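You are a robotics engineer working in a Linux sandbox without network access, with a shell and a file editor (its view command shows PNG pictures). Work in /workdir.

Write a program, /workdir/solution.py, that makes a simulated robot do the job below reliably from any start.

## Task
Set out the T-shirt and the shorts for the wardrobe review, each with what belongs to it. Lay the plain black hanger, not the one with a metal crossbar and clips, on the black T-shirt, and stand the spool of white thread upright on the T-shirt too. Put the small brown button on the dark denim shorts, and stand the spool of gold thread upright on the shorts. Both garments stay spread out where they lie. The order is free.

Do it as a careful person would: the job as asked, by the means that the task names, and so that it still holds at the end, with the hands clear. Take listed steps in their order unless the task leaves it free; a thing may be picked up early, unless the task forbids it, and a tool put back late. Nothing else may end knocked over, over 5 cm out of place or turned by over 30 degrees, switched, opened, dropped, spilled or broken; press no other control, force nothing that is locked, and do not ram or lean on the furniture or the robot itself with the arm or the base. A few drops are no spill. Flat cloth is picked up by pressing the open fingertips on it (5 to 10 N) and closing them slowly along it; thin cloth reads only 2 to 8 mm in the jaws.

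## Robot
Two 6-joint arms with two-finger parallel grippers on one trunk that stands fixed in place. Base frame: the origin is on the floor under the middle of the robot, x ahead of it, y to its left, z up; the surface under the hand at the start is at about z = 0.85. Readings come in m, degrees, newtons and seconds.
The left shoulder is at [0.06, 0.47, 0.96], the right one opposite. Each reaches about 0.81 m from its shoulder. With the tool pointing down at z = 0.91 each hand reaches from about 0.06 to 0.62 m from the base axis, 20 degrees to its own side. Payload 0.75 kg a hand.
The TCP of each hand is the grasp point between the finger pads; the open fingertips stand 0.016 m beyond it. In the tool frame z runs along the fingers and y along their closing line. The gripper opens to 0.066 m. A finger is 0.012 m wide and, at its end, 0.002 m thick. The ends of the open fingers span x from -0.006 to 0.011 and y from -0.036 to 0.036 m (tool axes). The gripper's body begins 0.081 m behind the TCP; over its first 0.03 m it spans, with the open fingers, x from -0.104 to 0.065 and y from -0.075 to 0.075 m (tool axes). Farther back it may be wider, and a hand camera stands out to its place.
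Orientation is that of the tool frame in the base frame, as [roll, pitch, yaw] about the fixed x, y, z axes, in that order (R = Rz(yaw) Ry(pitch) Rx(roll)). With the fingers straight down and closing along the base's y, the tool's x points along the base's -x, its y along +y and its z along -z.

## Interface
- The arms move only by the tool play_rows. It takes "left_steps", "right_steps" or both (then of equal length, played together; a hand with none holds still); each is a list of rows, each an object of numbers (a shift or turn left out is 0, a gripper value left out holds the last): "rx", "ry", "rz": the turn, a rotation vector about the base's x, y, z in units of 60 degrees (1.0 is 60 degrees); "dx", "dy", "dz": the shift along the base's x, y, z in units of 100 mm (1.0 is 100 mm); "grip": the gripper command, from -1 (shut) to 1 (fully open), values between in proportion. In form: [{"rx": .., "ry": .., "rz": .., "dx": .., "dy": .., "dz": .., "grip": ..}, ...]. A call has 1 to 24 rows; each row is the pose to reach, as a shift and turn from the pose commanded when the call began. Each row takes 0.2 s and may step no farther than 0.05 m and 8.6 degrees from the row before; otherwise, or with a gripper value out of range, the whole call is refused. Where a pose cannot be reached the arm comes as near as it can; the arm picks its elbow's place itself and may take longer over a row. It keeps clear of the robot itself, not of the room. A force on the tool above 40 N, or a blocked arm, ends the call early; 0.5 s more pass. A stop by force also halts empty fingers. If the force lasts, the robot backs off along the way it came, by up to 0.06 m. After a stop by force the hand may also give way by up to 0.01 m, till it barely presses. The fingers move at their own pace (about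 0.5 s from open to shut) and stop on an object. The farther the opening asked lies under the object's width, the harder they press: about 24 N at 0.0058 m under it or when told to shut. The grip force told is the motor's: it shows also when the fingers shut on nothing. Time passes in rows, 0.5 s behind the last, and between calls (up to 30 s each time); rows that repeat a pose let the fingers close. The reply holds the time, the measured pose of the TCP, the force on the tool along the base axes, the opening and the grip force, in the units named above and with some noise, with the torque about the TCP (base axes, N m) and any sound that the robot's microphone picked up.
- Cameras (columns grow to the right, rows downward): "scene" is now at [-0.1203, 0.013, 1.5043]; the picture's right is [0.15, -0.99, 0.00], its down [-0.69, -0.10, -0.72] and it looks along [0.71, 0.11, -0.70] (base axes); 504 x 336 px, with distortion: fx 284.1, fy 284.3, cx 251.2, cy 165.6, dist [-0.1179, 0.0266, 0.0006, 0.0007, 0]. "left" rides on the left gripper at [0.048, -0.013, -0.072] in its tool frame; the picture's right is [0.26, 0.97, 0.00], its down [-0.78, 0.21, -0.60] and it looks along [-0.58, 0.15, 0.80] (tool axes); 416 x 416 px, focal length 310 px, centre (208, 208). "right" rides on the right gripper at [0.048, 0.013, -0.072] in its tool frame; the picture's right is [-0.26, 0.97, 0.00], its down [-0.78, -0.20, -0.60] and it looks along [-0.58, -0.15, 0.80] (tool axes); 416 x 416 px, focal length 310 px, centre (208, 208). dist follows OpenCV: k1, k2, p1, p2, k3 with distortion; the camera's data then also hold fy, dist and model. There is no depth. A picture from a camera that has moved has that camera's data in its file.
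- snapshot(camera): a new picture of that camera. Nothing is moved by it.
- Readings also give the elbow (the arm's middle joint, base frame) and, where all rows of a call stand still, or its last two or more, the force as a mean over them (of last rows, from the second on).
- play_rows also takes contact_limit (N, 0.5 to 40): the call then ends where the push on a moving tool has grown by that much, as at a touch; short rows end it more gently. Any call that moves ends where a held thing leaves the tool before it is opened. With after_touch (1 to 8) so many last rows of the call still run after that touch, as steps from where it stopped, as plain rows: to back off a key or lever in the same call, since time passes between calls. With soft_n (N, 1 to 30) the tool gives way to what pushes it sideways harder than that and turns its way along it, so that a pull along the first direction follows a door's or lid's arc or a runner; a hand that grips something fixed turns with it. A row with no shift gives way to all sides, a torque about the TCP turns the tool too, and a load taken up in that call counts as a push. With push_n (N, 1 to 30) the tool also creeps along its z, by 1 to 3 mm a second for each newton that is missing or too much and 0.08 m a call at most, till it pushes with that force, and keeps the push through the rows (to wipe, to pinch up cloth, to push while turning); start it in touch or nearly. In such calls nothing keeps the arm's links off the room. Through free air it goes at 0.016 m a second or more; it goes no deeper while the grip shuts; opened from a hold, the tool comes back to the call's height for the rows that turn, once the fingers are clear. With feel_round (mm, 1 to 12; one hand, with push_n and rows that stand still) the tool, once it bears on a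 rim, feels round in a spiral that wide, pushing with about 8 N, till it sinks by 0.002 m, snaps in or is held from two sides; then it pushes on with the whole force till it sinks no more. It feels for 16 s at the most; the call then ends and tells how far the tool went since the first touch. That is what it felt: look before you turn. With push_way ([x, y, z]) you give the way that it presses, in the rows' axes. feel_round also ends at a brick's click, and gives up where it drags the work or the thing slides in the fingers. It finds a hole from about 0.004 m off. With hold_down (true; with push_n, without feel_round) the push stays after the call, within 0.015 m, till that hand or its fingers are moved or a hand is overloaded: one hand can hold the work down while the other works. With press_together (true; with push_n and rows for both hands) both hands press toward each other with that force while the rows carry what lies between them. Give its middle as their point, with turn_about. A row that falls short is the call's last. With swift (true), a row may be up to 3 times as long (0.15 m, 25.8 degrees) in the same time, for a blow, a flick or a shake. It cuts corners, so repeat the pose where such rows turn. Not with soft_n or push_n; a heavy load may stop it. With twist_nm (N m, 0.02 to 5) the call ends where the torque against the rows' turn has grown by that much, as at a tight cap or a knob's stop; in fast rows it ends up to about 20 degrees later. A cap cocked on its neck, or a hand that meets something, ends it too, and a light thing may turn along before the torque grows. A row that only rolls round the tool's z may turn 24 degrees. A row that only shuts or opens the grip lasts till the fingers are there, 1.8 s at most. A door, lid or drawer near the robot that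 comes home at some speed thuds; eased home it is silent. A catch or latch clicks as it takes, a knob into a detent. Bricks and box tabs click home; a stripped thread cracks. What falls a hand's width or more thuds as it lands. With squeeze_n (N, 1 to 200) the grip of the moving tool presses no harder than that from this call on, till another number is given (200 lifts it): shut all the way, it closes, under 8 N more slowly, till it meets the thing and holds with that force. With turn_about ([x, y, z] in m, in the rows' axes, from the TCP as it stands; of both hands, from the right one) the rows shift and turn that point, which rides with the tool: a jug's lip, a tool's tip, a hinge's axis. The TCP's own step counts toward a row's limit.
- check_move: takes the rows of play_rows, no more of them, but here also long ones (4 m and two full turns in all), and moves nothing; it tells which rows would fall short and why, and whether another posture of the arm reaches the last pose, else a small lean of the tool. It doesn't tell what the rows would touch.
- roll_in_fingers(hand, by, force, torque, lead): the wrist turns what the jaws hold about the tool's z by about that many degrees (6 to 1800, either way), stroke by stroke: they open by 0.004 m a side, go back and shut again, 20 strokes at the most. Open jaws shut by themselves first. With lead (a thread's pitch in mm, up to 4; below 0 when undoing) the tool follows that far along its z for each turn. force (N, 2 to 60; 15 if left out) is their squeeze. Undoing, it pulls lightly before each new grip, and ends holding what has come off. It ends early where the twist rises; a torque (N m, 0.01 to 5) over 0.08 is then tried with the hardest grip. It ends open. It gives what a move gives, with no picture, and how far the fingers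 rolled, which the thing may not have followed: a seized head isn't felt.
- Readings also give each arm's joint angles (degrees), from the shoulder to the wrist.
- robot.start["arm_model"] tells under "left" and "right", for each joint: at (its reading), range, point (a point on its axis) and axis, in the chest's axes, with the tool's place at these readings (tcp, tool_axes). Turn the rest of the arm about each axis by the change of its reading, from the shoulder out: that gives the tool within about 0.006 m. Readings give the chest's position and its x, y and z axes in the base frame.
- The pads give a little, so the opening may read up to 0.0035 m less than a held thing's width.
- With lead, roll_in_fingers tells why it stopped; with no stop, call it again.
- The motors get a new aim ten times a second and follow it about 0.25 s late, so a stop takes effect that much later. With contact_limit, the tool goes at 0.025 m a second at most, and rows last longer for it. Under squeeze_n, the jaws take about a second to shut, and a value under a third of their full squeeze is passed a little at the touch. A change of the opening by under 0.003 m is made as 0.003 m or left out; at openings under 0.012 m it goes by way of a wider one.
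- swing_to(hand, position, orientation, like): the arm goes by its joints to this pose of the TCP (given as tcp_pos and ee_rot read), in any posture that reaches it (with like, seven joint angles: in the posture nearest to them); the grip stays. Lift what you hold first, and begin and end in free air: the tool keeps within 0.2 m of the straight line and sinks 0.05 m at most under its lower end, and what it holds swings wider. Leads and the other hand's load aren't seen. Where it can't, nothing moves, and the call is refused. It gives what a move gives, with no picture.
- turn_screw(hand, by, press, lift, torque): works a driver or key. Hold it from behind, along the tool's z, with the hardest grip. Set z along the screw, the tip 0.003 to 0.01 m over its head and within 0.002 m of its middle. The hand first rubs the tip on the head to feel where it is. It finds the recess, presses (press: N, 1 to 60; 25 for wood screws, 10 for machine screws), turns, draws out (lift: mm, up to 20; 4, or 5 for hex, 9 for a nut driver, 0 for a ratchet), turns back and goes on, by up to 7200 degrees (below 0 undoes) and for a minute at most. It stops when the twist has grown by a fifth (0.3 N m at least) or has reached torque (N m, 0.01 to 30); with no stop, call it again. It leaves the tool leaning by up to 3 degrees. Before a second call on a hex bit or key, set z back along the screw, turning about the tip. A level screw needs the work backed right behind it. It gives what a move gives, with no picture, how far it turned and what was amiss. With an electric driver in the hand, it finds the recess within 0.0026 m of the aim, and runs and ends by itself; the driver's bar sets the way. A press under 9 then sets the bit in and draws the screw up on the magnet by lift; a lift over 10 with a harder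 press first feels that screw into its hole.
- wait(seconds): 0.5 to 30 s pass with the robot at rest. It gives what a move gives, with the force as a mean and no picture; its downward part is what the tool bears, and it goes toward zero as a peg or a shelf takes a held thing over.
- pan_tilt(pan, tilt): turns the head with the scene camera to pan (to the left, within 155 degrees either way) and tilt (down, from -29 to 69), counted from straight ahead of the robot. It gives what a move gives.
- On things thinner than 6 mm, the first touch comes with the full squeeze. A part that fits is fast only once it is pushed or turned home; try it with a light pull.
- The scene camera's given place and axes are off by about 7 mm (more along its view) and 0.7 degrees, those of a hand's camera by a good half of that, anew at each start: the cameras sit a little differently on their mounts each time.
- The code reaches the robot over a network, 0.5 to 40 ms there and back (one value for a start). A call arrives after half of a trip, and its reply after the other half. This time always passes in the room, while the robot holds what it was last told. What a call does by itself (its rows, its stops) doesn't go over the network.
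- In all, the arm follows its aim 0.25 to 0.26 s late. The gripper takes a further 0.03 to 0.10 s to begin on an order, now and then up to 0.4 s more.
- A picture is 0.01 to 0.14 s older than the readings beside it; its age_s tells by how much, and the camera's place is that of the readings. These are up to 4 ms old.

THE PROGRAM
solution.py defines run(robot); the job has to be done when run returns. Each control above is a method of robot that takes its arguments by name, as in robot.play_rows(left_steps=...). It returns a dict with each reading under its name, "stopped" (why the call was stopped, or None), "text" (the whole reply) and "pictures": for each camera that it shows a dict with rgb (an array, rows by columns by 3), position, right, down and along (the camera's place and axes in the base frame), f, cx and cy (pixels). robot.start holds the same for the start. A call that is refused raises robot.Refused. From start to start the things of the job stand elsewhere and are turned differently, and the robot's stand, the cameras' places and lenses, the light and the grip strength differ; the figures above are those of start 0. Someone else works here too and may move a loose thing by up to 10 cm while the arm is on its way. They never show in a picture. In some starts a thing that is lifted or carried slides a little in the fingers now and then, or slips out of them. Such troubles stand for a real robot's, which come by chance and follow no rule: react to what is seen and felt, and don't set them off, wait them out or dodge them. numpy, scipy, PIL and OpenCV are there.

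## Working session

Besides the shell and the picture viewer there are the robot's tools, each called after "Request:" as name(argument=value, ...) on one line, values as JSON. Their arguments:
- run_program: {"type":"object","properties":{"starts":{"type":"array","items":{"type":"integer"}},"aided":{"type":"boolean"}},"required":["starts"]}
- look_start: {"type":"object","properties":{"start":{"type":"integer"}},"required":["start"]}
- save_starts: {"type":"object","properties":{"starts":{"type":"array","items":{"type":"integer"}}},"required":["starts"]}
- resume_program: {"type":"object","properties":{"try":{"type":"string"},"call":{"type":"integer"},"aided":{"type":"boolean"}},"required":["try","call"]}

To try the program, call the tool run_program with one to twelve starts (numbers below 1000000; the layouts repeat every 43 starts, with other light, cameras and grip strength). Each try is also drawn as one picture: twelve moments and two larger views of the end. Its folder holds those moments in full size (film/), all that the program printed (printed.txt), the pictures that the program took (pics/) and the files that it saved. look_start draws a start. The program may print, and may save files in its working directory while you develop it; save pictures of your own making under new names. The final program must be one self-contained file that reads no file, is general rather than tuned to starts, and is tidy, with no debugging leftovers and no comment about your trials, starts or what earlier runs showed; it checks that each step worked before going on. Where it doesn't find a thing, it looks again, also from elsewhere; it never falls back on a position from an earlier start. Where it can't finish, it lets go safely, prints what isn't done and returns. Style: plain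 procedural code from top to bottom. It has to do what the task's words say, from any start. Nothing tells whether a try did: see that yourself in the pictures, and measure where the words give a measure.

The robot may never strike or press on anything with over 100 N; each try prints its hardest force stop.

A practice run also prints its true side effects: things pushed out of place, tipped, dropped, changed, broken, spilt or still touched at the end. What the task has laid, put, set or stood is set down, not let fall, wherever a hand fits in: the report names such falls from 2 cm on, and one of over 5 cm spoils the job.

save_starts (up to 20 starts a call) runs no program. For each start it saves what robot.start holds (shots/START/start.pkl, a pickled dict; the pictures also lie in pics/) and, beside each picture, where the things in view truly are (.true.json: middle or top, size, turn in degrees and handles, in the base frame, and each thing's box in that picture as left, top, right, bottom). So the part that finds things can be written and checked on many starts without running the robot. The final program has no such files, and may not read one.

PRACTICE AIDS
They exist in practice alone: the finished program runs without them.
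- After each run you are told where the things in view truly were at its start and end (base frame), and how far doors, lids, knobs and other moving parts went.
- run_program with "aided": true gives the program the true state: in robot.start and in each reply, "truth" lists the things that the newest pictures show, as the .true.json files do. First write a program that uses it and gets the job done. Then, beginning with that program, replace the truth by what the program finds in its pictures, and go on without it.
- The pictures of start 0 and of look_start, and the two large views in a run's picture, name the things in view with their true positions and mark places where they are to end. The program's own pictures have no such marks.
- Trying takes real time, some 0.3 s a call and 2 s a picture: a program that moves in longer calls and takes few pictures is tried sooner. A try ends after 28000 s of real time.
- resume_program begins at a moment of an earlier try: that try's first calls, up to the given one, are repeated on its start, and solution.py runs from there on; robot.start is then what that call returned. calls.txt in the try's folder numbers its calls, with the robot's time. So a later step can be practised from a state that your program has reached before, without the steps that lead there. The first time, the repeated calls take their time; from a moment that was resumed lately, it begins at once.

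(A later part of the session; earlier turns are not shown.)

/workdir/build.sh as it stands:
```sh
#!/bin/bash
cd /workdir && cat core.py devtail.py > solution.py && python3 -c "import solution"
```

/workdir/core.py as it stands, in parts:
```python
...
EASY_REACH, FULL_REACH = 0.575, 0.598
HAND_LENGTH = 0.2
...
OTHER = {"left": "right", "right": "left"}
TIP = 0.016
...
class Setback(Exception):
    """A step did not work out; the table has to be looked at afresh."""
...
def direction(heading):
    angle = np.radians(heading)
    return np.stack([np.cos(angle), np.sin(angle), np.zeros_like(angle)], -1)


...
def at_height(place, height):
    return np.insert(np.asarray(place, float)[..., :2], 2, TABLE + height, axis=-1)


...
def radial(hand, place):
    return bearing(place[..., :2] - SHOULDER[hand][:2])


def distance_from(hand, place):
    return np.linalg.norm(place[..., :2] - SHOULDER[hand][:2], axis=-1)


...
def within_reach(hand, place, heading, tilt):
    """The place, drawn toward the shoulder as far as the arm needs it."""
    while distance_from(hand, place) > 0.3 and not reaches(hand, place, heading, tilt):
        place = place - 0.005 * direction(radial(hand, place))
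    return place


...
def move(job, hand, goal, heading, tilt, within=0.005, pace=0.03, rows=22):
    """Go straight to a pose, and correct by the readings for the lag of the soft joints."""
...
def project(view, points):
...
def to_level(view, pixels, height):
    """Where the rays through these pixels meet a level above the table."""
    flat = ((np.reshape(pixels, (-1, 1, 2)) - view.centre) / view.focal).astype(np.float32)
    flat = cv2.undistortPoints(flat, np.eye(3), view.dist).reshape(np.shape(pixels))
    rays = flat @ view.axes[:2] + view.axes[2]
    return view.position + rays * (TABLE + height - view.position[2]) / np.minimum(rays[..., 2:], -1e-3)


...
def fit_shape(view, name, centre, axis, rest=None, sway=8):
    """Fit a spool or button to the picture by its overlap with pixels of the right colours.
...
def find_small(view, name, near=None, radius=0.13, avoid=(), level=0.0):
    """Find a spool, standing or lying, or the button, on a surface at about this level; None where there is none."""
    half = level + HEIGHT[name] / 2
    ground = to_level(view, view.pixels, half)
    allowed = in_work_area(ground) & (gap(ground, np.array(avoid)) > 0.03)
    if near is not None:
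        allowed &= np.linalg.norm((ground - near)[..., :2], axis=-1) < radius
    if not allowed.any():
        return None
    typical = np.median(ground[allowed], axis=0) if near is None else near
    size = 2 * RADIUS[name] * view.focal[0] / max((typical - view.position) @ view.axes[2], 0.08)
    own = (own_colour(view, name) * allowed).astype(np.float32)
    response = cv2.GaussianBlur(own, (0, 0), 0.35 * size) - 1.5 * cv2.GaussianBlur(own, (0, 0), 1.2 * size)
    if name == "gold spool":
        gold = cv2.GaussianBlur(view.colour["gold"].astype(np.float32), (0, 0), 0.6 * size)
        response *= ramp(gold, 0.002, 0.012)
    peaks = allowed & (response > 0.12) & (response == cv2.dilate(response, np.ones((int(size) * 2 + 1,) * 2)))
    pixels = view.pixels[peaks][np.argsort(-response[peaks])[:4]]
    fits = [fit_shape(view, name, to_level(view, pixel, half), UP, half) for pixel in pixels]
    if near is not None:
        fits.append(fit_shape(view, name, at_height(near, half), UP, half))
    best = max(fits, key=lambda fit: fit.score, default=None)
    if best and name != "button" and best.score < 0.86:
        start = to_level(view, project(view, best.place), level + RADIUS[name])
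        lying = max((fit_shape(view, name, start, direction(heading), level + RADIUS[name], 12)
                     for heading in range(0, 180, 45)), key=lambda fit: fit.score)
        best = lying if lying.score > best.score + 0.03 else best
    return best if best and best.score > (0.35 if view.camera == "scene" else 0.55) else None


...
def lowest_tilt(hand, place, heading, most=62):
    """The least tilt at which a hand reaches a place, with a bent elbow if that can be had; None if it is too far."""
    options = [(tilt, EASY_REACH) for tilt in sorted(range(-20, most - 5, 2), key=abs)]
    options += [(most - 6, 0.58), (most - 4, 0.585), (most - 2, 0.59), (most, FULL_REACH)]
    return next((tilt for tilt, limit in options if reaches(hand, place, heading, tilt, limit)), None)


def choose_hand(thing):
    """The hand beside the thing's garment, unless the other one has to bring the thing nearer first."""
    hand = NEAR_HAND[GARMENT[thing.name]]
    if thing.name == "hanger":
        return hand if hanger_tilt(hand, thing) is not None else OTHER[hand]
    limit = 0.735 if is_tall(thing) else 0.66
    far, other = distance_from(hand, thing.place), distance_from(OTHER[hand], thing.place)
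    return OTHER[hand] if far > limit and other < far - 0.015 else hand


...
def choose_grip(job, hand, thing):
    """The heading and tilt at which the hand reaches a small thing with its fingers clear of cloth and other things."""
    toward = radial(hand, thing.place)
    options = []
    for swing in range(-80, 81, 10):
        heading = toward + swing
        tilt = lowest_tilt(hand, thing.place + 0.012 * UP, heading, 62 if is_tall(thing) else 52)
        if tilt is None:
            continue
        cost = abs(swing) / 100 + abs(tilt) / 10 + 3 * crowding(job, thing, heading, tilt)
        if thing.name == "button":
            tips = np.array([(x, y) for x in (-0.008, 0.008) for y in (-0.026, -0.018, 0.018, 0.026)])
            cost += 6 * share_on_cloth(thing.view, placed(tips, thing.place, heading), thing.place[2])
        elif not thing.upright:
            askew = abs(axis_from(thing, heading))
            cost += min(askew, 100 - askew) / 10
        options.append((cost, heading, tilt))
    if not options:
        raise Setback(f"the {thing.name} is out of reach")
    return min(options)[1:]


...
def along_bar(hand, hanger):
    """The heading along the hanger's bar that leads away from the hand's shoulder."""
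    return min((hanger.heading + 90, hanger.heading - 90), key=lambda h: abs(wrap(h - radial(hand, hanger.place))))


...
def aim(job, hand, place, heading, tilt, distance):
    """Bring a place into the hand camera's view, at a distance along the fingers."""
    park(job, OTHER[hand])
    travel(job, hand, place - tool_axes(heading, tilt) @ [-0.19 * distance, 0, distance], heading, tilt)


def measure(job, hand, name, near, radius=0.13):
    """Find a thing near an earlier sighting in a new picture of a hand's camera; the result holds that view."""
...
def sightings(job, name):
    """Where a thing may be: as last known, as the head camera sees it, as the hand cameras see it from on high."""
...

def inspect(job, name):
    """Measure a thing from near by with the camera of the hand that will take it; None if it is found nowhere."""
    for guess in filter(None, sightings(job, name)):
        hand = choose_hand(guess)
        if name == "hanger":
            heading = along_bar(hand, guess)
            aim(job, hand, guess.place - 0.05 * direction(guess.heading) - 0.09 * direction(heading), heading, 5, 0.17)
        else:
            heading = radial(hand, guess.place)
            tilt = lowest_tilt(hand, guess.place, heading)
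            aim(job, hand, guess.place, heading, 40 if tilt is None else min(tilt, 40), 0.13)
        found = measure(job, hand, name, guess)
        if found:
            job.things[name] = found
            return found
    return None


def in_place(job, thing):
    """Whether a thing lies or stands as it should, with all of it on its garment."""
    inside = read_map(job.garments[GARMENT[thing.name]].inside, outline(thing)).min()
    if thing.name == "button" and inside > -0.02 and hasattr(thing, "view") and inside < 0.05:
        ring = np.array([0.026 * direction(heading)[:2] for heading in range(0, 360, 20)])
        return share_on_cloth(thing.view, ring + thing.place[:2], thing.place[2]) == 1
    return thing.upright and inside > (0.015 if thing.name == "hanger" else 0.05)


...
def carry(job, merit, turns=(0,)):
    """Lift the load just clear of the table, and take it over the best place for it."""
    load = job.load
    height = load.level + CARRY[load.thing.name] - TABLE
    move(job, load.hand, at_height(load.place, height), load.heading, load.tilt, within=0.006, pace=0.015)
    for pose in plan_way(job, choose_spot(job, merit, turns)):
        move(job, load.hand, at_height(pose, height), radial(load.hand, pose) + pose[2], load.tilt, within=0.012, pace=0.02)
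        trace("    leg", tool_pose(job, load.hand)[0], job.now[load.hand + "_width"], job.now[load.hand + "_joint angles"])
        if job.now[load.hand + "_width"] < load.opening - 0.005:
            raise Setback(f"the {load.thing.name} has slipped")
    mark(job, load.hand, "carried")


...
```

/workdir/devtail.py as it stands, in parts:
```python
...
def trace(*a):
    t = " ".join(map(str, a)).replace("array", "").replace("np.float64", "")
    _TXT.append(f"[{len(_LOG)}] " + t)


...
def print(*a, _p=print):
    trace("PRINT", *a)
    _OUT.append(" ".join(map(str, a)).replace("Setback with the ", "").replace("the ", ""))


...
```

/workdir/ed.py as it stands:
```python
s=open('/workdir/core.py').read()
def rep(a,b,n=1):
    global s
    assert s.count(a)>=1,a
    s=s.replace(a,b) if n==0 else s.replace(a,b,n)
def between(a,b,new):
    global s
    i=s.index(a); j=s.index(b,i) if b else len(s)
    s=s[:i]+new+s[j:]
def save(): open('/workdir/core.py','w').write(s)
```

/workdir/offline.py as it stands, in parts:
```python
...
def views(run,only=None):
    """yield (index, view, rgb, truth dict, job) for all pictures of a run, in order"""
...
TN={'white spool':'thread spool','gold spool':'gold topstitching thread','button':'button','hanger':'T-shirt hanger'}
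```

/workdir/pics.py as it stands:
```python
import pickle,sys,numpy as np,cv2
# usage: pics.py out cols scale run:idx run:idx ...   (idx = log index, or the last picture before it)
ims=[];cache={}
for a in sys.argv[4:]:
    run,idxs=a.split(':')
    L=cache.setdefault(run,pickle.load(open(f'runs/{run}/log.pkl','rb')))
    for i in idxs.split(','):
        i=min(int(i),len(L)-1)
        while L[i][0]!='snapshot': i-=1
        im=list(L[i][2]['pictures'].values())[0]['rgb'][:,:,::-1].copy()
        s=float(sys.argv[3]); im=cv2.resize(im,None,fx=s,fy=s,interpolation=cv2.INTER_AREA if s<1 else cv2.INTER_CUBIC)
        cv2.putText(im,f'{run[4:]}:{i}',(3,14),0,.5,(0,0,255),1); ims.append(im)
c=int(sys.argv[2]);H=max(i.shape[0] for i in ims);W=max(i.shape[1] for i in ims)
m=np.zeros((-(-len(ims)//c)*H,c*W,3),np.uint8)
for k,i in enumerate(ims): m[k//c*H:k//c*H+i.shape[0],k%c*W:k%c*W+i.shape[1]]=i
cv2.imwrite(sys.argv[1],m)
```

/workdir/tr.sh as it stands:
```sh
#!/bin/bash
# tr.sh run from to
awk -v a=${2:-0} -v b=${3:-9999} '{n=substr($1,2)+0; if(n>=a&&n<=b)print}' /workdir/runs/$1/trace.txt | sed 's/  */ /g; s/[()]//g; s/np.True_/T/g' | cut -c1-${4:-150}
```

```bash
cd /workdir && python3 -c "
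import pickle,numpy as np
L=pickle.load(open('runs/021_start1/log.pkl','rb'))
for i in (190,192,193,195,198,199,200,201,202,204,205):
    n,kw,r=L[i]
    print(i,r['left_tcp_pos'],r['left_ee_rot'],r['left_joint angles'],[l[-60:] for l in r['text'].split('\n') if 'reach' in l or 'short' in l])
m=L[0][2]['arm_model']['left']; P=np.array(m['point']); print(np.linalg.norm(P[3]-P[1]),np.linalg.norm(P[5]-P[3]),np.linalg.norm(np.array(m['tcp'])-P[5]))
"; python3 pics.py tmp/a.png 2 1 021_start1:191,197
```

```text
190 [0.6476, 0.0457, 0.8882] [179.8, 61.9, 143.8] [35.8, 51.7, 0.0, 61.2, 0.6, 5.2, -0.8] []
192 [0.6949, 0.0217, 0.882] [179.5, 61.9, 144.2] [35.2, 70.2, 0.0, 25.4, -0.1, 22.5, -0.2] ['nd (1 is at the shoulder); short by 0.016 m and 0.0 degrees)']
193 [0.695, 0.0217, 0.8822] [179.5, 61.9, 144.2] [35.2, 70.2, 0.0, 25.3, -0.1, 22.6, -0.2] ['nd (1 is at the shoulder); short by 0.007 m and 0.0 degrees)']
195 [0.6958, 0.0219, 0.883] [179.7, 62.1, 144.4] [35.2, 70.3, 0.0, 25.2, 0.3, 22.4, -0.5] ['nd (1 is at the shoulder); short by 0.007 m and 0.0 degrees)']
198 [0.6959, 0.0228, 0.8997] [179.5, 61.3, 144.1] [35.1, 70.1, 0.0, 21.9, 0.6, 26.7, -1.0] []
199 [0.6971, 0.0214, 0.9203] [180.0, 62.4, 144.5] [35.0, 69.9, 0.0, 19.1, 0.8, 28.7, -1.0] []
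200 [0.6941, 0.0251, 0.8827] [-179.7, 60.5, 145.4] [35.1, 69.8, 0.0, 25.4, -0.1, 24.4, 0.3] []
201 [0.6984, 0.0197, 0.9401] [-180.0, 64.3, 144.4] [35.1, 69.5, 0.0, 17.2, 1.0, 29.1, -1.2] []
202 [0.6986, 0.0195, 0.94] [180.0, 64.4, 144.4] [35.1, 69.5, 0.0, 17.2, 1.1, 28.9, -1.2] []
204 [0.6972, 0.0206, 0.9146] [-179.9, 62.8, 144.5] [35.1, 69.8, 0.0, 20.5, 1.1, 26.9, -1.2] []
205 [0.6986, 0.02, 0.9307] [179.8, 63.9, 144.3] [35.1, 70.1, 0.0, 17.4, 0.9, 28.5, -1.1] []
0.30585274234507037 0.2999324257228618 0.199714521254715
```

View /workdir/tmp/a.png

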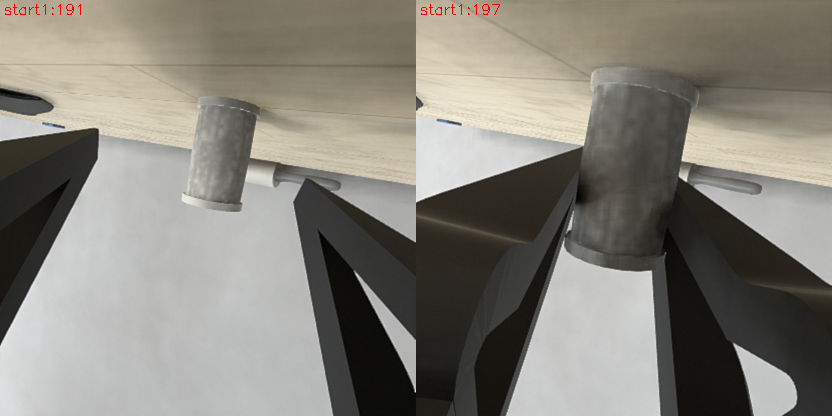

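```bash
cd /workdir && cp core.py tmp/core_v3.py && python3 - <<'E'
from ed import *
import ed
rep('''    options += [(most - 6, 0.58), (most - 4, 0.585), (most - 2, 0.59), (most, FULL_REACH)]
''','''    options += [(most - 6, 0.58), (most - 4, 0.585), (most - 2, 0.59), (most, FULL_REACH)]
''')
rep('''    return OTHER[hand] if far > limit and other < far - 0.015 else hand
''','''    return OTHER[hand] if far > limit and other < far - 0.015 * (far < 0.765) else hand
''')
rep('''    if not options:
        raise Setback(f"the {thing.name} is out of reach")
    return min(options)[1:]
''','''    if not options and distance_from(hand, thing.place) > FULL_REACH + HAND_LENGTH + TIP:
        raise Setback(f"the {thing.name} is out of reach")
    return min(options)[1:] if options else (toward, 64)
''')
between('def inspect(job, name):','def in_place','''def look_closely(job, guess):
    """Measure a thing from near by with the camera of the hand that would take it."""
    hand = choose_hand(guess)
    if guess.name == "hanger":
        heading = along_bar(hand, guess)
        aim(job, hand, guess.place - 0.05 * direction(guess.heading) - 0.09 * direction(heading), heading, 5, 0.17)
    else:
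        heading = radial(hand, guess.place)
        tilt = lowest_tilt(hand, guess.place, heading)
        aim(job, hand, guess.place, heading, 40 if tilt is None else min(tilt, 40), 0.13)
    return measure(job, hand, guess.name, guess)


def inspect(job, name):
    """Find a thing and measure it; None if it is found nowhere."""
    for guess in filter(None, sightings(job, name)):
        found = look_closely(job, guess)
        if found and choose_hand(found) != found.view.camera and not in_place(job, found):
            found = look_closely(job, found)
        if found:
            job.things[name] = found
            return found
    return None


''')
rep('''    move(job, load.hand, at_height(load.place, height), load.heading, load.tilt, within=0.006, pace=0.015)
''','''    raised = within_reach(load.hand, at_height(load.place, height), load.heading, load.tilt)
    move(job, load.hand, raised, load.heading, load.tilt, within=0.006, pace=0.015)
''')
save()
E
./build.sh; sed -n 183,196p runs/014_start3/calls.txt | cut -c1-140
```

```text
183 212.7 s play_rows
184 212.7 s snapshot
185 214.8 s play_rows
186 216.5 s play_rows
187 217.7 s play_rows
188 219.0 s play_rows
189 221.5 s play_rows
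190 221.5 s snapshot
191 223.6 s play_rows
192 224.5 s play_rows
193 224.5 s snapshot
194 225.1 s snapshot
195 225.8 s snapshot
196 226.3 s snapshot
```

Request:
resume_program(try="014_start3", call=190, aided=true)

```text
start 3: the program ran to its end; ended at 621 s after 342 calls; force stops 1, the hardest at 40 N; side effects: thread white tipped; picture: runs/022_start3/film.png
truly, at the start (base frame, m): T-shirt hanger middle [0.466, -0.06, 0.854], turned -90.0 degrees; black T-shirt middle [0.548, -0.52, 0.852], its own corners (two of the hem, then the upper outer ends) [[0.26, -0.285, 0.852], [0.26, -0.755, 0.852], [0.728, -0.83, 0.851], [0.728, -0.211, 0.851]], the middle of its top edge [0.812, -0.52, 0.852], 100% lying open; thread spool middle [0.702, -0.116, 0.871], turned -119.0 degrees; button middle [0.298, 0.391, 0.852], turned -5.0 degrees; denim shorts middle [0.649, 0.3, 0.853], its own corners (two of the hem, then the upper outer ends) [[0.463, 0.563, 0.852], [0.463, 0.037, 0.852], [0.837, 0.101, 0.855], [0.837, 0.498, 0.859]], the middle of its top edge [0.837, 0.3, 0.852], 100% lying open; gold topstitching thread middle [0.378, 0.396, 0.871], turned 100.0 degrees
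truly, at the end (base frame, m): T-shirt hanger middle [0.595, -0.571, 0.858], turned -146.0 degrees; black T-shirt middle [0.548, -0.52, 0.852], its own corners (two of the hem, then the upper outer ends) [[0.26, -0.285, 0.852], [0.26, -0.755, 0.852], [0.728, -0.83, 0.851], [0.728, -0.211, 0.851]], the middle of its top edge [0.812, -0.52, 0.852], 100% lying open; thread spool middle [0.551, -0.159, 0.863], turned -69.0 degrees; button middle [0.549, 0.212, 0.857], turned -15.0 degrees; denim shorts middle [0.649, 0.3, 0.853], its own corners (two of the hem, then the upper outer ends) [[0.463, 0.563, 0.852], [0.463, 0.037, 0.852], [0.837, 0.1, 0.853], [0.837, 0.499, 0.857]], the middle of its top edge [0.837, 0.3, 0.852], 100% lying open; gold topstitching thread middle [0.61, 0.392, 0.876], turned 101.0 degrees
white spool: white spool is not where it was x20 | Not done: white spool x1
```

```bash
cd /workdir && ls -d runs/022*; ./tr.sh 022_start3 0 9999 170 | grep -v leg | head -60
```

```text
runs/022_start3
[7] survey {'hanger': [ 0.47 , -0.066, 0.854], 0.96, True, 'gold spool': [0.389, 0.4 , 0.871], 0.79, True, 'white spool': [ 0.702, -0.075, 0.863], 0.77, False, 'button': 
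[10] seen hanger [ 0.4696, -0.0556, 0.8531], 0.6, 0.97 0.86
[12] seen hanger [ 0.4653, -0.0561, 0.8531], 0.7, 1.0 0.99
[31] seen hanger [ 0.4633, -0.0565, 0.8543], 0.6, 0.84 0.99
[35] miss [ 0.0028 -0.001 -0.0003] 10
[37] MARK closed hanger 0.0152 [ 0.458 -0.0608 0.8666] [[ -2. , 5.8, -12.6], 91, [0.847, 0.862]]
[48] MARK carried [ 0.5859 -0.578 0.9031] [[ 7.1, 8. , -14.1], 91, [0.883, 0.894]]
[55] MARK release [ 0.5879 -0.5793 0.8767] [[ 7.1, 8.3, -14.7], 91, [0.856, 0.868]]
[62] seen hanger [ 0.609 , -0.5736, 0.8542], 304.1, 1.0 0.99
[65] seen white spool [ 0.6885, -0.066 , 0.8728], [ 0.98, -0.22, 0.02], 0.94 0.99
[67] seen white spool [ 0.6803, -0.0637, 0.8723], [ 0.99, -0.16, 0.01], 0.94 0.99
[71] MARK closed white spool 0.0241 [ 0.6816 -0.0634 0.8768] [[-12.6, -13.6, -12.8], 87, [0.846, 0.881]]
[77] MARK carried [ 0.5507 -0.1473 0.9087] [[ -5.7, -15.7, -8.7], 88, [0.883, 0.917]]
[116] MARK release [ 0.5531 -0.1477 0.8644] [[ -2.1, -11.3, -1.4], 90, [0.846, 0.879]]
[123] seen white spool [ 0.5521, -0.1555, 0.8784], [0.15, 0.1 , 0.98], 0.88 0.99
[125] seen white spool [ 0.5563, -0.1533, 0.8637], [0.93, 0.37, 0.01], 0.92 0.99
[125] PRINT Setback with the white spool: the white spool is not where it was
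[128] seen white spool [ 0.5525, -0.1557, 0.8767], [0.18, 0.08, 0.98], 0.88 0.99
[131] seen white spool [ 0.5559, -0.1533, 0.8646], [ 0.93, 0.36, -0.02], 0.92 0.99
[131] PRINT Setback with the white spool: the white spool is not where it was
[135] seen white spool [ 0.5521, -0.1558, 0.8768], [0.17, 0.07, 0.98], 0.88 0.99
[138] seen white spool [ 0.5558, -0.1535, 0.8644], [ 0.93, 0.36, -0.04], 0.93 0.99
[138] PRINT Setback with the white spool: the white spool is not where it was
[142] seen white spool [ 0.5532, -0.1552, 0.8749], [0.19, 0.07, 0.98], 0.88 0.99
[145] seen white spool [ 0.5557, -0.1536, 0.8644], [0.93, 0.35, 0.03], 0.93 0.99
[145] PRINT Setback with the white spool: the white spool is not where it was
[149] seen white spool [ 0.5519, -0.1559, 0.8775], [0.17, 0.07, 0.98], 0.87 0.99
[152] seen white spool [ 0.5556, -0.1533, 0.8645], [ 0.93, 0.36, -0.02], 0.93 0.99
[152] PRINT Setback with the white spool: the white spool is not where it was
[156] seen white spool [ 0.5526, -0.1554, 0.876 ], [0.18, 0.07, 0.98], 0.88 0.99
[159] seen white spool [ 0.556 , -0.1531, 0.8639], [ 0.93, 0.37, -0.03], 0.92 0.99
[159] PRINT Setback with the white spool: the white spool is not where it was
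[164] seen gold spool [0.3828, 0.3925, 0.8727], [-0.09, 0.02, 1. ], 0.88 0.82
[166] seen gold spool [0.3814, 0.3943, 0.8724], [-0.01, 0.01, 1. ], 0.92 0.96
[168] seen gold spool [0.3819, 0.3951, 0.8717], [-0.01, 0.01, 1. ], 0.94 0.96
[170] MARK closed gold spool 0.0241 [0.381 0.3935 0.8804] [[-3. , 0.5, -9.4], 0, [0.85, 0.893]]
[177] MARK carried [0.611 0.3911 0.907 ] [[ -3. , 0.9, -12. ], 0, [0.874, 0.916]]
[183] MARK release [0.6134 0.3911 0.8893] [[ -3.4, 0.9, -12.3], 1, [0.856, 0.898]]
[189] seen gold spool [0.6125, 0.3876, 0.88 ], [-0.02, 0.02, 1. ], 0.88 0.96
[192] seen button [0.3021, 0.3868, 0.8498], [ 0.02, -0.02, 1. ], 0.95 0.96
[194] seen button [0.3026, 0.3885, 0.8496], [ 0.03, -0.03, 1. ], 0.96 0.96
[196] seen button [0.302 , 0.3892, 0.8507], [ 0.05, -0.01, 1. ], 0.94 0.96
[207] MARK closed button 0.0205 [0.3021 0.3862 0.8663] [[ -5.1, 1.8, -14.3], 1, [0.85, 0.854]]
[214] MARK carried [0.5515 0.2113 0.8929] [[ -4.5, 2.7, -13.9], 1, [0.877, 0.881]]
[221] MARK release [0.5532 0.2098 0.8749] [[ -4.2, 2.2, -13.9], 1, [0.859, 0.863]]
[227] seen button [0.5507, 0.2079, 0.8598], [ 0.01, -0.01, 1. ], 0.94 0.96
[232] survey {'hanger': None, 'gold spool': [0.631, 0.398, 0.871], 0.73, True, 'white spool': [ 0.562, -0.162, 0.863], 0.81, False, 'button': [0.565, 0.214, 0.852], 0.73,
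[234] seen hanger [ 0.609 , -0.5732, 0.8539], 304.2, 1.0 0.99
[236] seen white spool [ 0.551 , -0.1561, 0.8777], [0.17, 0.06, 0.98], 0.88 0.99
[238] seen white spool [ 0.556 , -0.1532, 0.8649], [0.93, 0.37, 0.01], 0.92 0.99
[238] PRINT Setback with the white spool: the white spool is not where it was
[241] seen white spool [ 0.5517, -0.1558, 0.8777], [0.16, 0.07, 0.98], 0.88 0.99
[244] seen white spool [ 0.5559, -0.1533, 0.865 ], [ 0.93, 0.36, -0.03], 0.93 0.99
[244] PRINT Setback with the white spool: the white spool is not where it was
[248] seen white spool [ 0.552 , -0.1555, 0.8771], [0.18, 0.07, 0.98], 0.88 0.99
[251] seen white spool [ 0.5557, -0.1534, 0.8645], [0.93, 0.37, 0.03], 0.92 0.99
[251] PRINT Setback with the white spool: the white spool is not where it was
[255] seen white spool [ 0.552 , -0.1562, 0.8771], [0.17, 0.06, 0.98], 0.88 0.99
[258] seen white spool [ 0.5554, -0.1533, 0.8647], [0.93, 0.36, 0.01], 0.93 0.99
[258] PRINT Setback with the white spool: the white spool is not where it was
```

```bash
cd /workdir && cat offline.py t12.py; python3 pics.py tmp/a.png 3 0.8 022_start3:64,122,124
```

```text
import pickle,numpy as np,cv2,time
from types import SimpleNamespace as NS
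import core as C
C.trace=lambda *a:None
class Fake:
    def __init__(s): s.r=None
    def snapshot(s,camera): return s.r
def newjob():
    j=NS(robot=Fake(),now=None,wood={},mount={h:NS(lit=0,offset=np.zeros(3),quality=0) for h in C.SHOULDER},cloth=np.full(C.MAP.shape[:2],-1.0),things={})
    j.scene=j
    return j
def views(run,only=None):
    """yield (index, view, rgb, truth dict, job) for all pictures of a run, in order"""
    L=pickle.load(open(f'runs/{run}/log.pkl','rb')); job=newjob(); seen=[]
    for i,(n,kw,r) in enumerate(L):
        if n!='snapshot': job.now=r; continue
        job.robot.r=r; v=C.look(job,kw['camera'])
        if kw['camera']=='scene' and len(seen)<2:
            seen.append(v)
            if len(seen)==2:
                l=[C.from_above(s,s.light) for s in seen]; w=[C.from_above(s,s.warm) for s in seen]
                f=np.isfinite(l[0])&~(np.isfinite(l[1])&(C.MAP[...,1]<0))
                G=C.find_garments(np.where(f,*l),np.where(f,*w))
                if G: job.cloth=np.maximum(*(g.inside for g in G.values())); job.garments=G
        yield i,v,r['pictures'][kw['camera']]['rgb'],{t['name']:t for t in r.get('truth',[])},job
def draw(view,rgb,f):
    im=rgb.copy()
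    if f is None: return im
    if f.name=='hanger':
        P=C.placed(C.HANGER_SHAPE,f.place,f.heading); 
        for u in C.project(view,np.c_[P,np.full(len(P),f.place[2])]): cv2.circle(im,(int(u[0]),int(u[1])),1,(255,0,0),-1)
        return im
    a=f.axis; s=C.unit(np.cross(a,[.6,.64,.48])); t=np.linspace(0,6.283,30)[:,None]
    for e in(-1,1):
        P=f.place+e*C.HEIGHT[f.name]/2*a+C.RADIUS[f.name]*(np.cos(t)*s+np.sin(t)*np.cross(a,s))
        cv2.polylines(im,[(C.project(view,P)*16).astype(np.int32)],True,(255,0,0),1,cv2.LINE_AA,4)
    return im
def sheet(ims,cols,out='tmp/a.png',scale=1):
    ims=[cv2.resize(i,None,fx=scale,fy=scale,interpolation=cv2.INTER_AREA if scale<1 else cv2.INTER_CUBIC) for i in ims]
    H=max(i.shape[0] for i in ims);W=max(i.shape[1] for i in ims)
    m=np.zeros((-(-len(ims)//cols)*H,cols*W,3),np.uint8)
    for k,i in enumerate(ims):
        if i.ndim==2: i=np.dstack([np.clip(np.nan_to_num(i)*255,0,255).astype(np.uint8)]*3)
        m[k//cols*H:k//cols*H+i.shape[0],k%cols*W:k%cols*W+i.shape[1]]=i
    cv2.imwrite(out,m[:,:,::-1])
TN={'white spool':'thread spool','gold spool':'gold topstitching thread','button':'button','hanger':'T-shirt hanger'}
import offline as O, core as C, numpy as np, cv2, sys, re
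ims=[]
for a in sys.argv[2:]:
  run,idx=a.split(':'); idx=list(map(int,idx.split(','))); near=None; name=sys.argv[1]
  for i,v,rgb,T,job in O.views(run):
    if i>max(idx): break
    if i not in idx: continue
    true=np.array(T[O.TN[name]]['centre']) if O.TN[name] in T else None
    f=C.find_small(v,name,true if near is None else near.place,level=0 if near is None else near.level); near=f or near
    print(run,i,true,f and (f.place.round(4),f.axis.round(2),round(f.score,2)))
    ims.append(O.draw(v,rgb,f)); ims.append(np.where(v.hidden,0.3,C.own_colour(v,name)))
O.sheet(ims,4,scale=0.75)
```

View /workdir/tmp/a.png

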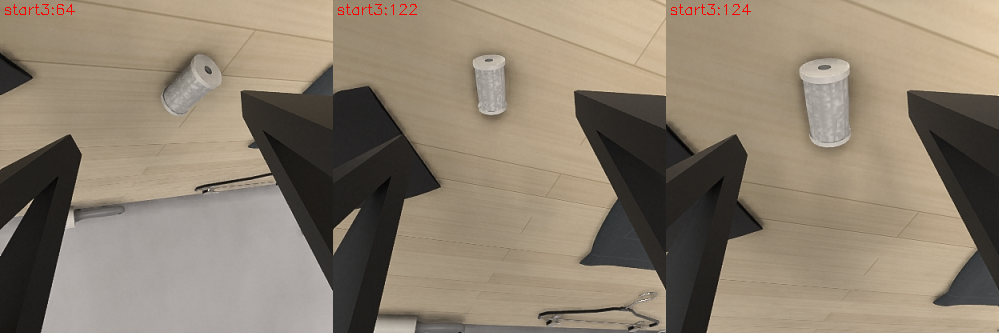

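```bash
cd /workdir && cat > t15.py <<'E'
import offline as O, core as C, numpy as np, sys, re
from multiprocessing import Pool
def job_(run):
    want={}
    for l in open(f'runs/{run}/trace.txt'):
        m=re.match(r'\[(\d+)\]\s+seen (white spool|gold spool) \(',l)
        if m: want[int(m[1])-1]=m[2]
    out=[]; n=0
    for i,v,rgb,T,job in O.views(run):
        if i not in want or O.TN[want[i]] not in T: continue
        name=want[i]; t=T[O.TN[name]]; c=np.array(t['centre']); ly=t['tilt']>45
        if ly:
            n+=1
            if n>9: continue
        lev=0.004*(c[2]>0.874); half=lev+.021
        up=C.fit_shape(v,name,C.to_level(v,C.project(v,c),half),C.UP,half)
        st=C.to_level(v,C.project(v,up.place),lev+.013)
        l=max((C.fit_shape(v,name,st,C.direction(h),lev+.013,12) for h in range(0,180,45)),key=lambda f:f.score)
        out.append((run,i,name,ly,up.score,l.score,l.upright,up.upright))
    return out
R=sum(Pool(8).map(job_,sys.argv[1:]),[])
for name in('white spool','gold spool'):
  for ly in(False,True):
    r=[x for x in R if x[2]==name and x[3]==ly]
    if r: print(name,'lying' if ly else 'upright',len(r),'up-ly:',np.sort([x[4]-x[5] for x in r]).round(2)[:14],'min up',np.sort([x[4] for x in r]).round(2)[:4])
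E
nproc; time python3 t15.py 022_start3 021_start1 021_start5 021_start6 021_start8 015_start1 015_start3 015_start5 015_start8
```

```text
2
white spool upright 75 up-ly: [0.06 0.06 0.06 0.07 0.07 0.08 0.09 0.09 0.09 0.09 0.09 0.09 0.09 0.09] min up [0.74 0.85 0.87 0.88]
white spool lying 9 up-ly: [-0.42 -0.19 -0.07 -0.07 -0.06 -0.04 -0.04 -0.04 -0.04] min up [0.52 0.58 0.86 0.86]
gold spool upright 48 up-ly: [0.56 0.56 0.57 0.57 0.57 0.57 0.57 0.58 0.59 0.59 0.59 0.59 0.59 0.59] min up [0.83 0.86 0.87 0.87]
real	0m38.718s
user	1m10.652s
sys	0m1.907s
```

```bash
cd /workdir && python3 - <<'E'
from ed import *
rep('''    if best and name != "button" and best.score < 0.86:''','''    if best and name != "button":''')
rep('''        best = lying if lying.score > best.score + 0.03 else best''','''        best = lying if lying.score > best.score + 0.03 * (view.camera == "scene") else best''')
save()
E
./build.sh; sed -n 305,318p runs/022_start3/calls.txt | cut -c1-60 | tr '\n' ';'
```

```text
305 357.0 s snapshot;306 359.3 s play_rows;307 361.0 s play_rows;308 362.1 s play_rows;309 363.5 s play_rows;310 366.5 s play_rows;311 367.4 s play_rows;312 367.5 s snapshot;313 369.1 s play_rows;314 369.1 s snapshot;315 371.0 s play_rows;316 371.9 s play_rows;317 372.0 s snapshot;318 373.6 s play_rows;
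```

Request:
resume_program(try="022_start3", call=312, aided=true)

```text
start 3: the program ran to its end; ended at 679 s after 246 calls; force stops 0; side effects: none; picture: runs/023_start3/film.png
truly, at the start (base frame, m): T-shirt hanger middle [0.466, -0.06, 0.854], turned -90.0 degrees; black T-shirt middle [0.548, -0.52, 0.852], its own corners (two of the hem, then the upper outer ends) [[0.26, -0.285, 0.852], [0.26, -0.755, 0.852], [0.728, -0.83, 0.851], [0.728, -0.211, 0.851]], the middle of its top edge [0.812, -0.52, 0.852], 100% lying open; thread spool middle [0.702, -0.116, 0.871], turned -119.0 degrees; button middle [0.298, 0.391, 0.852], turned -5.0 degrees; denim shorts middle [0.649, 0.3, 0.853], its own corners (two of the hem, then the upper outer ends) [[0.463, 0.563, 0.852], [0.463, 0.037, 0.852], [0.837, 0.101, 0.855], [0.837, 0.498, 0.859]], the middle of its top edge [0.837, 0.3, 0.852], 100% lying open; gold topstitching thread middle [0.378, 0.396, 0.871], turned 100.0 degrees
truly, at the end (base frame, m): T-shirt hanger middle [0.596, -0.572, 0.858], turned -146.0 degrees; black T-shirt middle [0.548, -0.52, 0.852], its own corners (two of the hem, then the upper outer ends) [[0.26, -0.285, 0.852], [0.26, -0.755, 0.852], [0.728, -0.83, 0.851], [0.728, -0.211, 0.851]], the middle of its top edge [0.812, -0.52, 0.852], 100% lying open; thread spool middle [0.44, -0.425, 0.875], turned -67.0 degrees; button middle [0.547, 0.213, 0.857], turned -15.0 degrees; denim shorts middle [0.649, 0.3, 0.853], its own corners (two of the hem, then the upper outer ends) [[0.463, 0.564, 0.852], [0.463, 0.037, 0.852], [0.837, 0.1, 0.853], [0.837, 0.499, 0.857]], the middle of its top edge [0.837, 0.3, 0.852], 100% lying open; gold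 topstitching thread middle [0.61, 0.393, 0.876], turned 103.0 degrees
Done. x1
```

```bash
cd /workdir && ./tr.sh 023_start3 0 9999 170 | grep -v "leg\|gold\|button" | head -50
```

```text
[10] seen hanger [ 0.4584, -0.0482, 0.8533], 2.0, 0.97 0.93
[12] seen hanger [ 0.4543, -0.0484, 0.8533], 2.1, 1.0 0.99
[25] seen hanger [ 0.4521, -0.0515, 0.854 ], 1.6, 0.97 0.99
[29] miss [ 0.004 -0.0023 0. ] 8
[31] MARK closed hanger 0.0152 [ 0.4493 -0.0584 0.8662] [[ -2.3, 7.4, -12.2], 90, [0.85, 0.858]]
[42] MARK carried [ 0.5875 -0.5788 0.9033] [[ 7.5, 8.8, -14.3], 90, [0.881, 0.897]]
[49] MARK release [ 0.5883 -0.5805 0.875 ] [[ 7.7, 8.5, -14. ], 90, [0.853, 0.868]]
[56] seen hanger [ 0.6109, -0.5731, 0.8538], 304.2, 1.0 0.99
[59] seen white spool [ 0.5902, -0.1428, 0.8692], [ 0.94, 0.34, -0. ], 0.93 0.99
[61] seen white spool [ 0.5893, -0.1426, 0.8659], [0.94, 0.33, 0.03], 0.94 0.99
[63] seen white spool [ 0.5878, -0.1426, 0.8652], [0.94, 0.33, 0.02], 0.94 0.99
[65] MARK closed white spool 0.0241 [ 0.59 -0.1402 0.8749] [[ -5. , -5.8, -11.9], 88, [0.847, 0.88]]
[72] MARK carried [ 0.3465 -0.1609 0.9066] [[ -2.5, -8.1, -11.6], 86, [0.878, 0.913]]
[103] MARK release [ 0.3497 -0.1585 0.8733] [[ -2.7, -7.5, -10.3], 90, [0.846, 0.879]]
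[110] seen white spool [ 0.3541, -0.1578, 0.8628], [0.68, 0.73, 0.04], 0.94 0.99
[112] seen white spool [ 0.3496, -0.1598, 0.8551], [ 0.68, 0.73, -0.03], 0.94 0.99
[116] seen white spool [ 0.3483, -0.1605, 0.8554], [0.67, 0.74, 0.05], 0.95 0.99
[121] MARK closed white spool 0.0241 [ 0.3513 -0.1563 0.8624] [[-4.3, -8.7, 1.6], 90, [0.847, 0.88]]
[122] tip [ 0.3546 -0.1552 0.9081] [46.9, 44.4, 0.0, 57.3, -0.1, 113.5, -0.2]
[124] tip [ 0.356 -0.157 0.9195] [46.6, 1.8, 0.0, 137.4, 0.2, -15.5, -0.2]
[126] MARK carried [ 0.3528 -0.1572 0.9022] [[ 9.2, -0.8, -12.2], 2, [0.869, 0.912]]
[139] MARK release [ 0.3539 -0.1559 0.8835] [[ 9.1, -1.1, -12.5], 2, [0.85, 0.893]]
[145] seen white spool [ 0.3691, -0.1484, 0.8726], [-0.05, -0.01, 1. ], 0.96 0.99
[147] seen white spool [ 0.367 , -0.1495, 0.8708], [-0.05, -0.01, 1. ], 0.98 0.99
[150] seen white spool [ 0.3654, -0.1498, 0.87 ], [-0.05, -0.01, 1. ], 0.98 0.99
[152] MARK closed white spool 0.0241 [ 0.3674 -0.1503 0.8778] [[-2.4, -6.7, -6.8], 0, [0.85, 0.892]]
[159] MARK carried [ 0.4405 -0.4242 0.9112] [[-4.5, -0.8, -8.2], 1, [0.882, 0.924]]
[167] MARK release [ 0.4442 -0.424 0.8856] [[-4.2, -1. , -8.6], 1, [0.856, 0.898]]
[173] seen white spool [ 0.4488, -0.426 , 0.876 ], [-0.04, 0.02, 1. ], 0.97 0.99
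[189] MARK carried [0.6115 0.3919 0.9057] [[-2.5, 0.1, -7.7], 1, [0.876, 0.919]]
[196] MARK release [0.6129 0.3924 0.8875] [[-1.9, 0.6, -8.5], 0, [0.858, 0.9]]
[225] MARK carried [0.5513 0.2109 0.893 ] [[ -5.3, 3.1, -14. ], 0, [0.877, 0.881]]
[232] MARK release [0.5527 0.2097 0.8733] [[ -4.7, 3.3, -14.3], 0, [0.857, 0.861]]
[246] seen hanger [ 0.6099, -0.5738, 0.8538], 304.3, 0.99 0.99
[247] PRINT Done.
```

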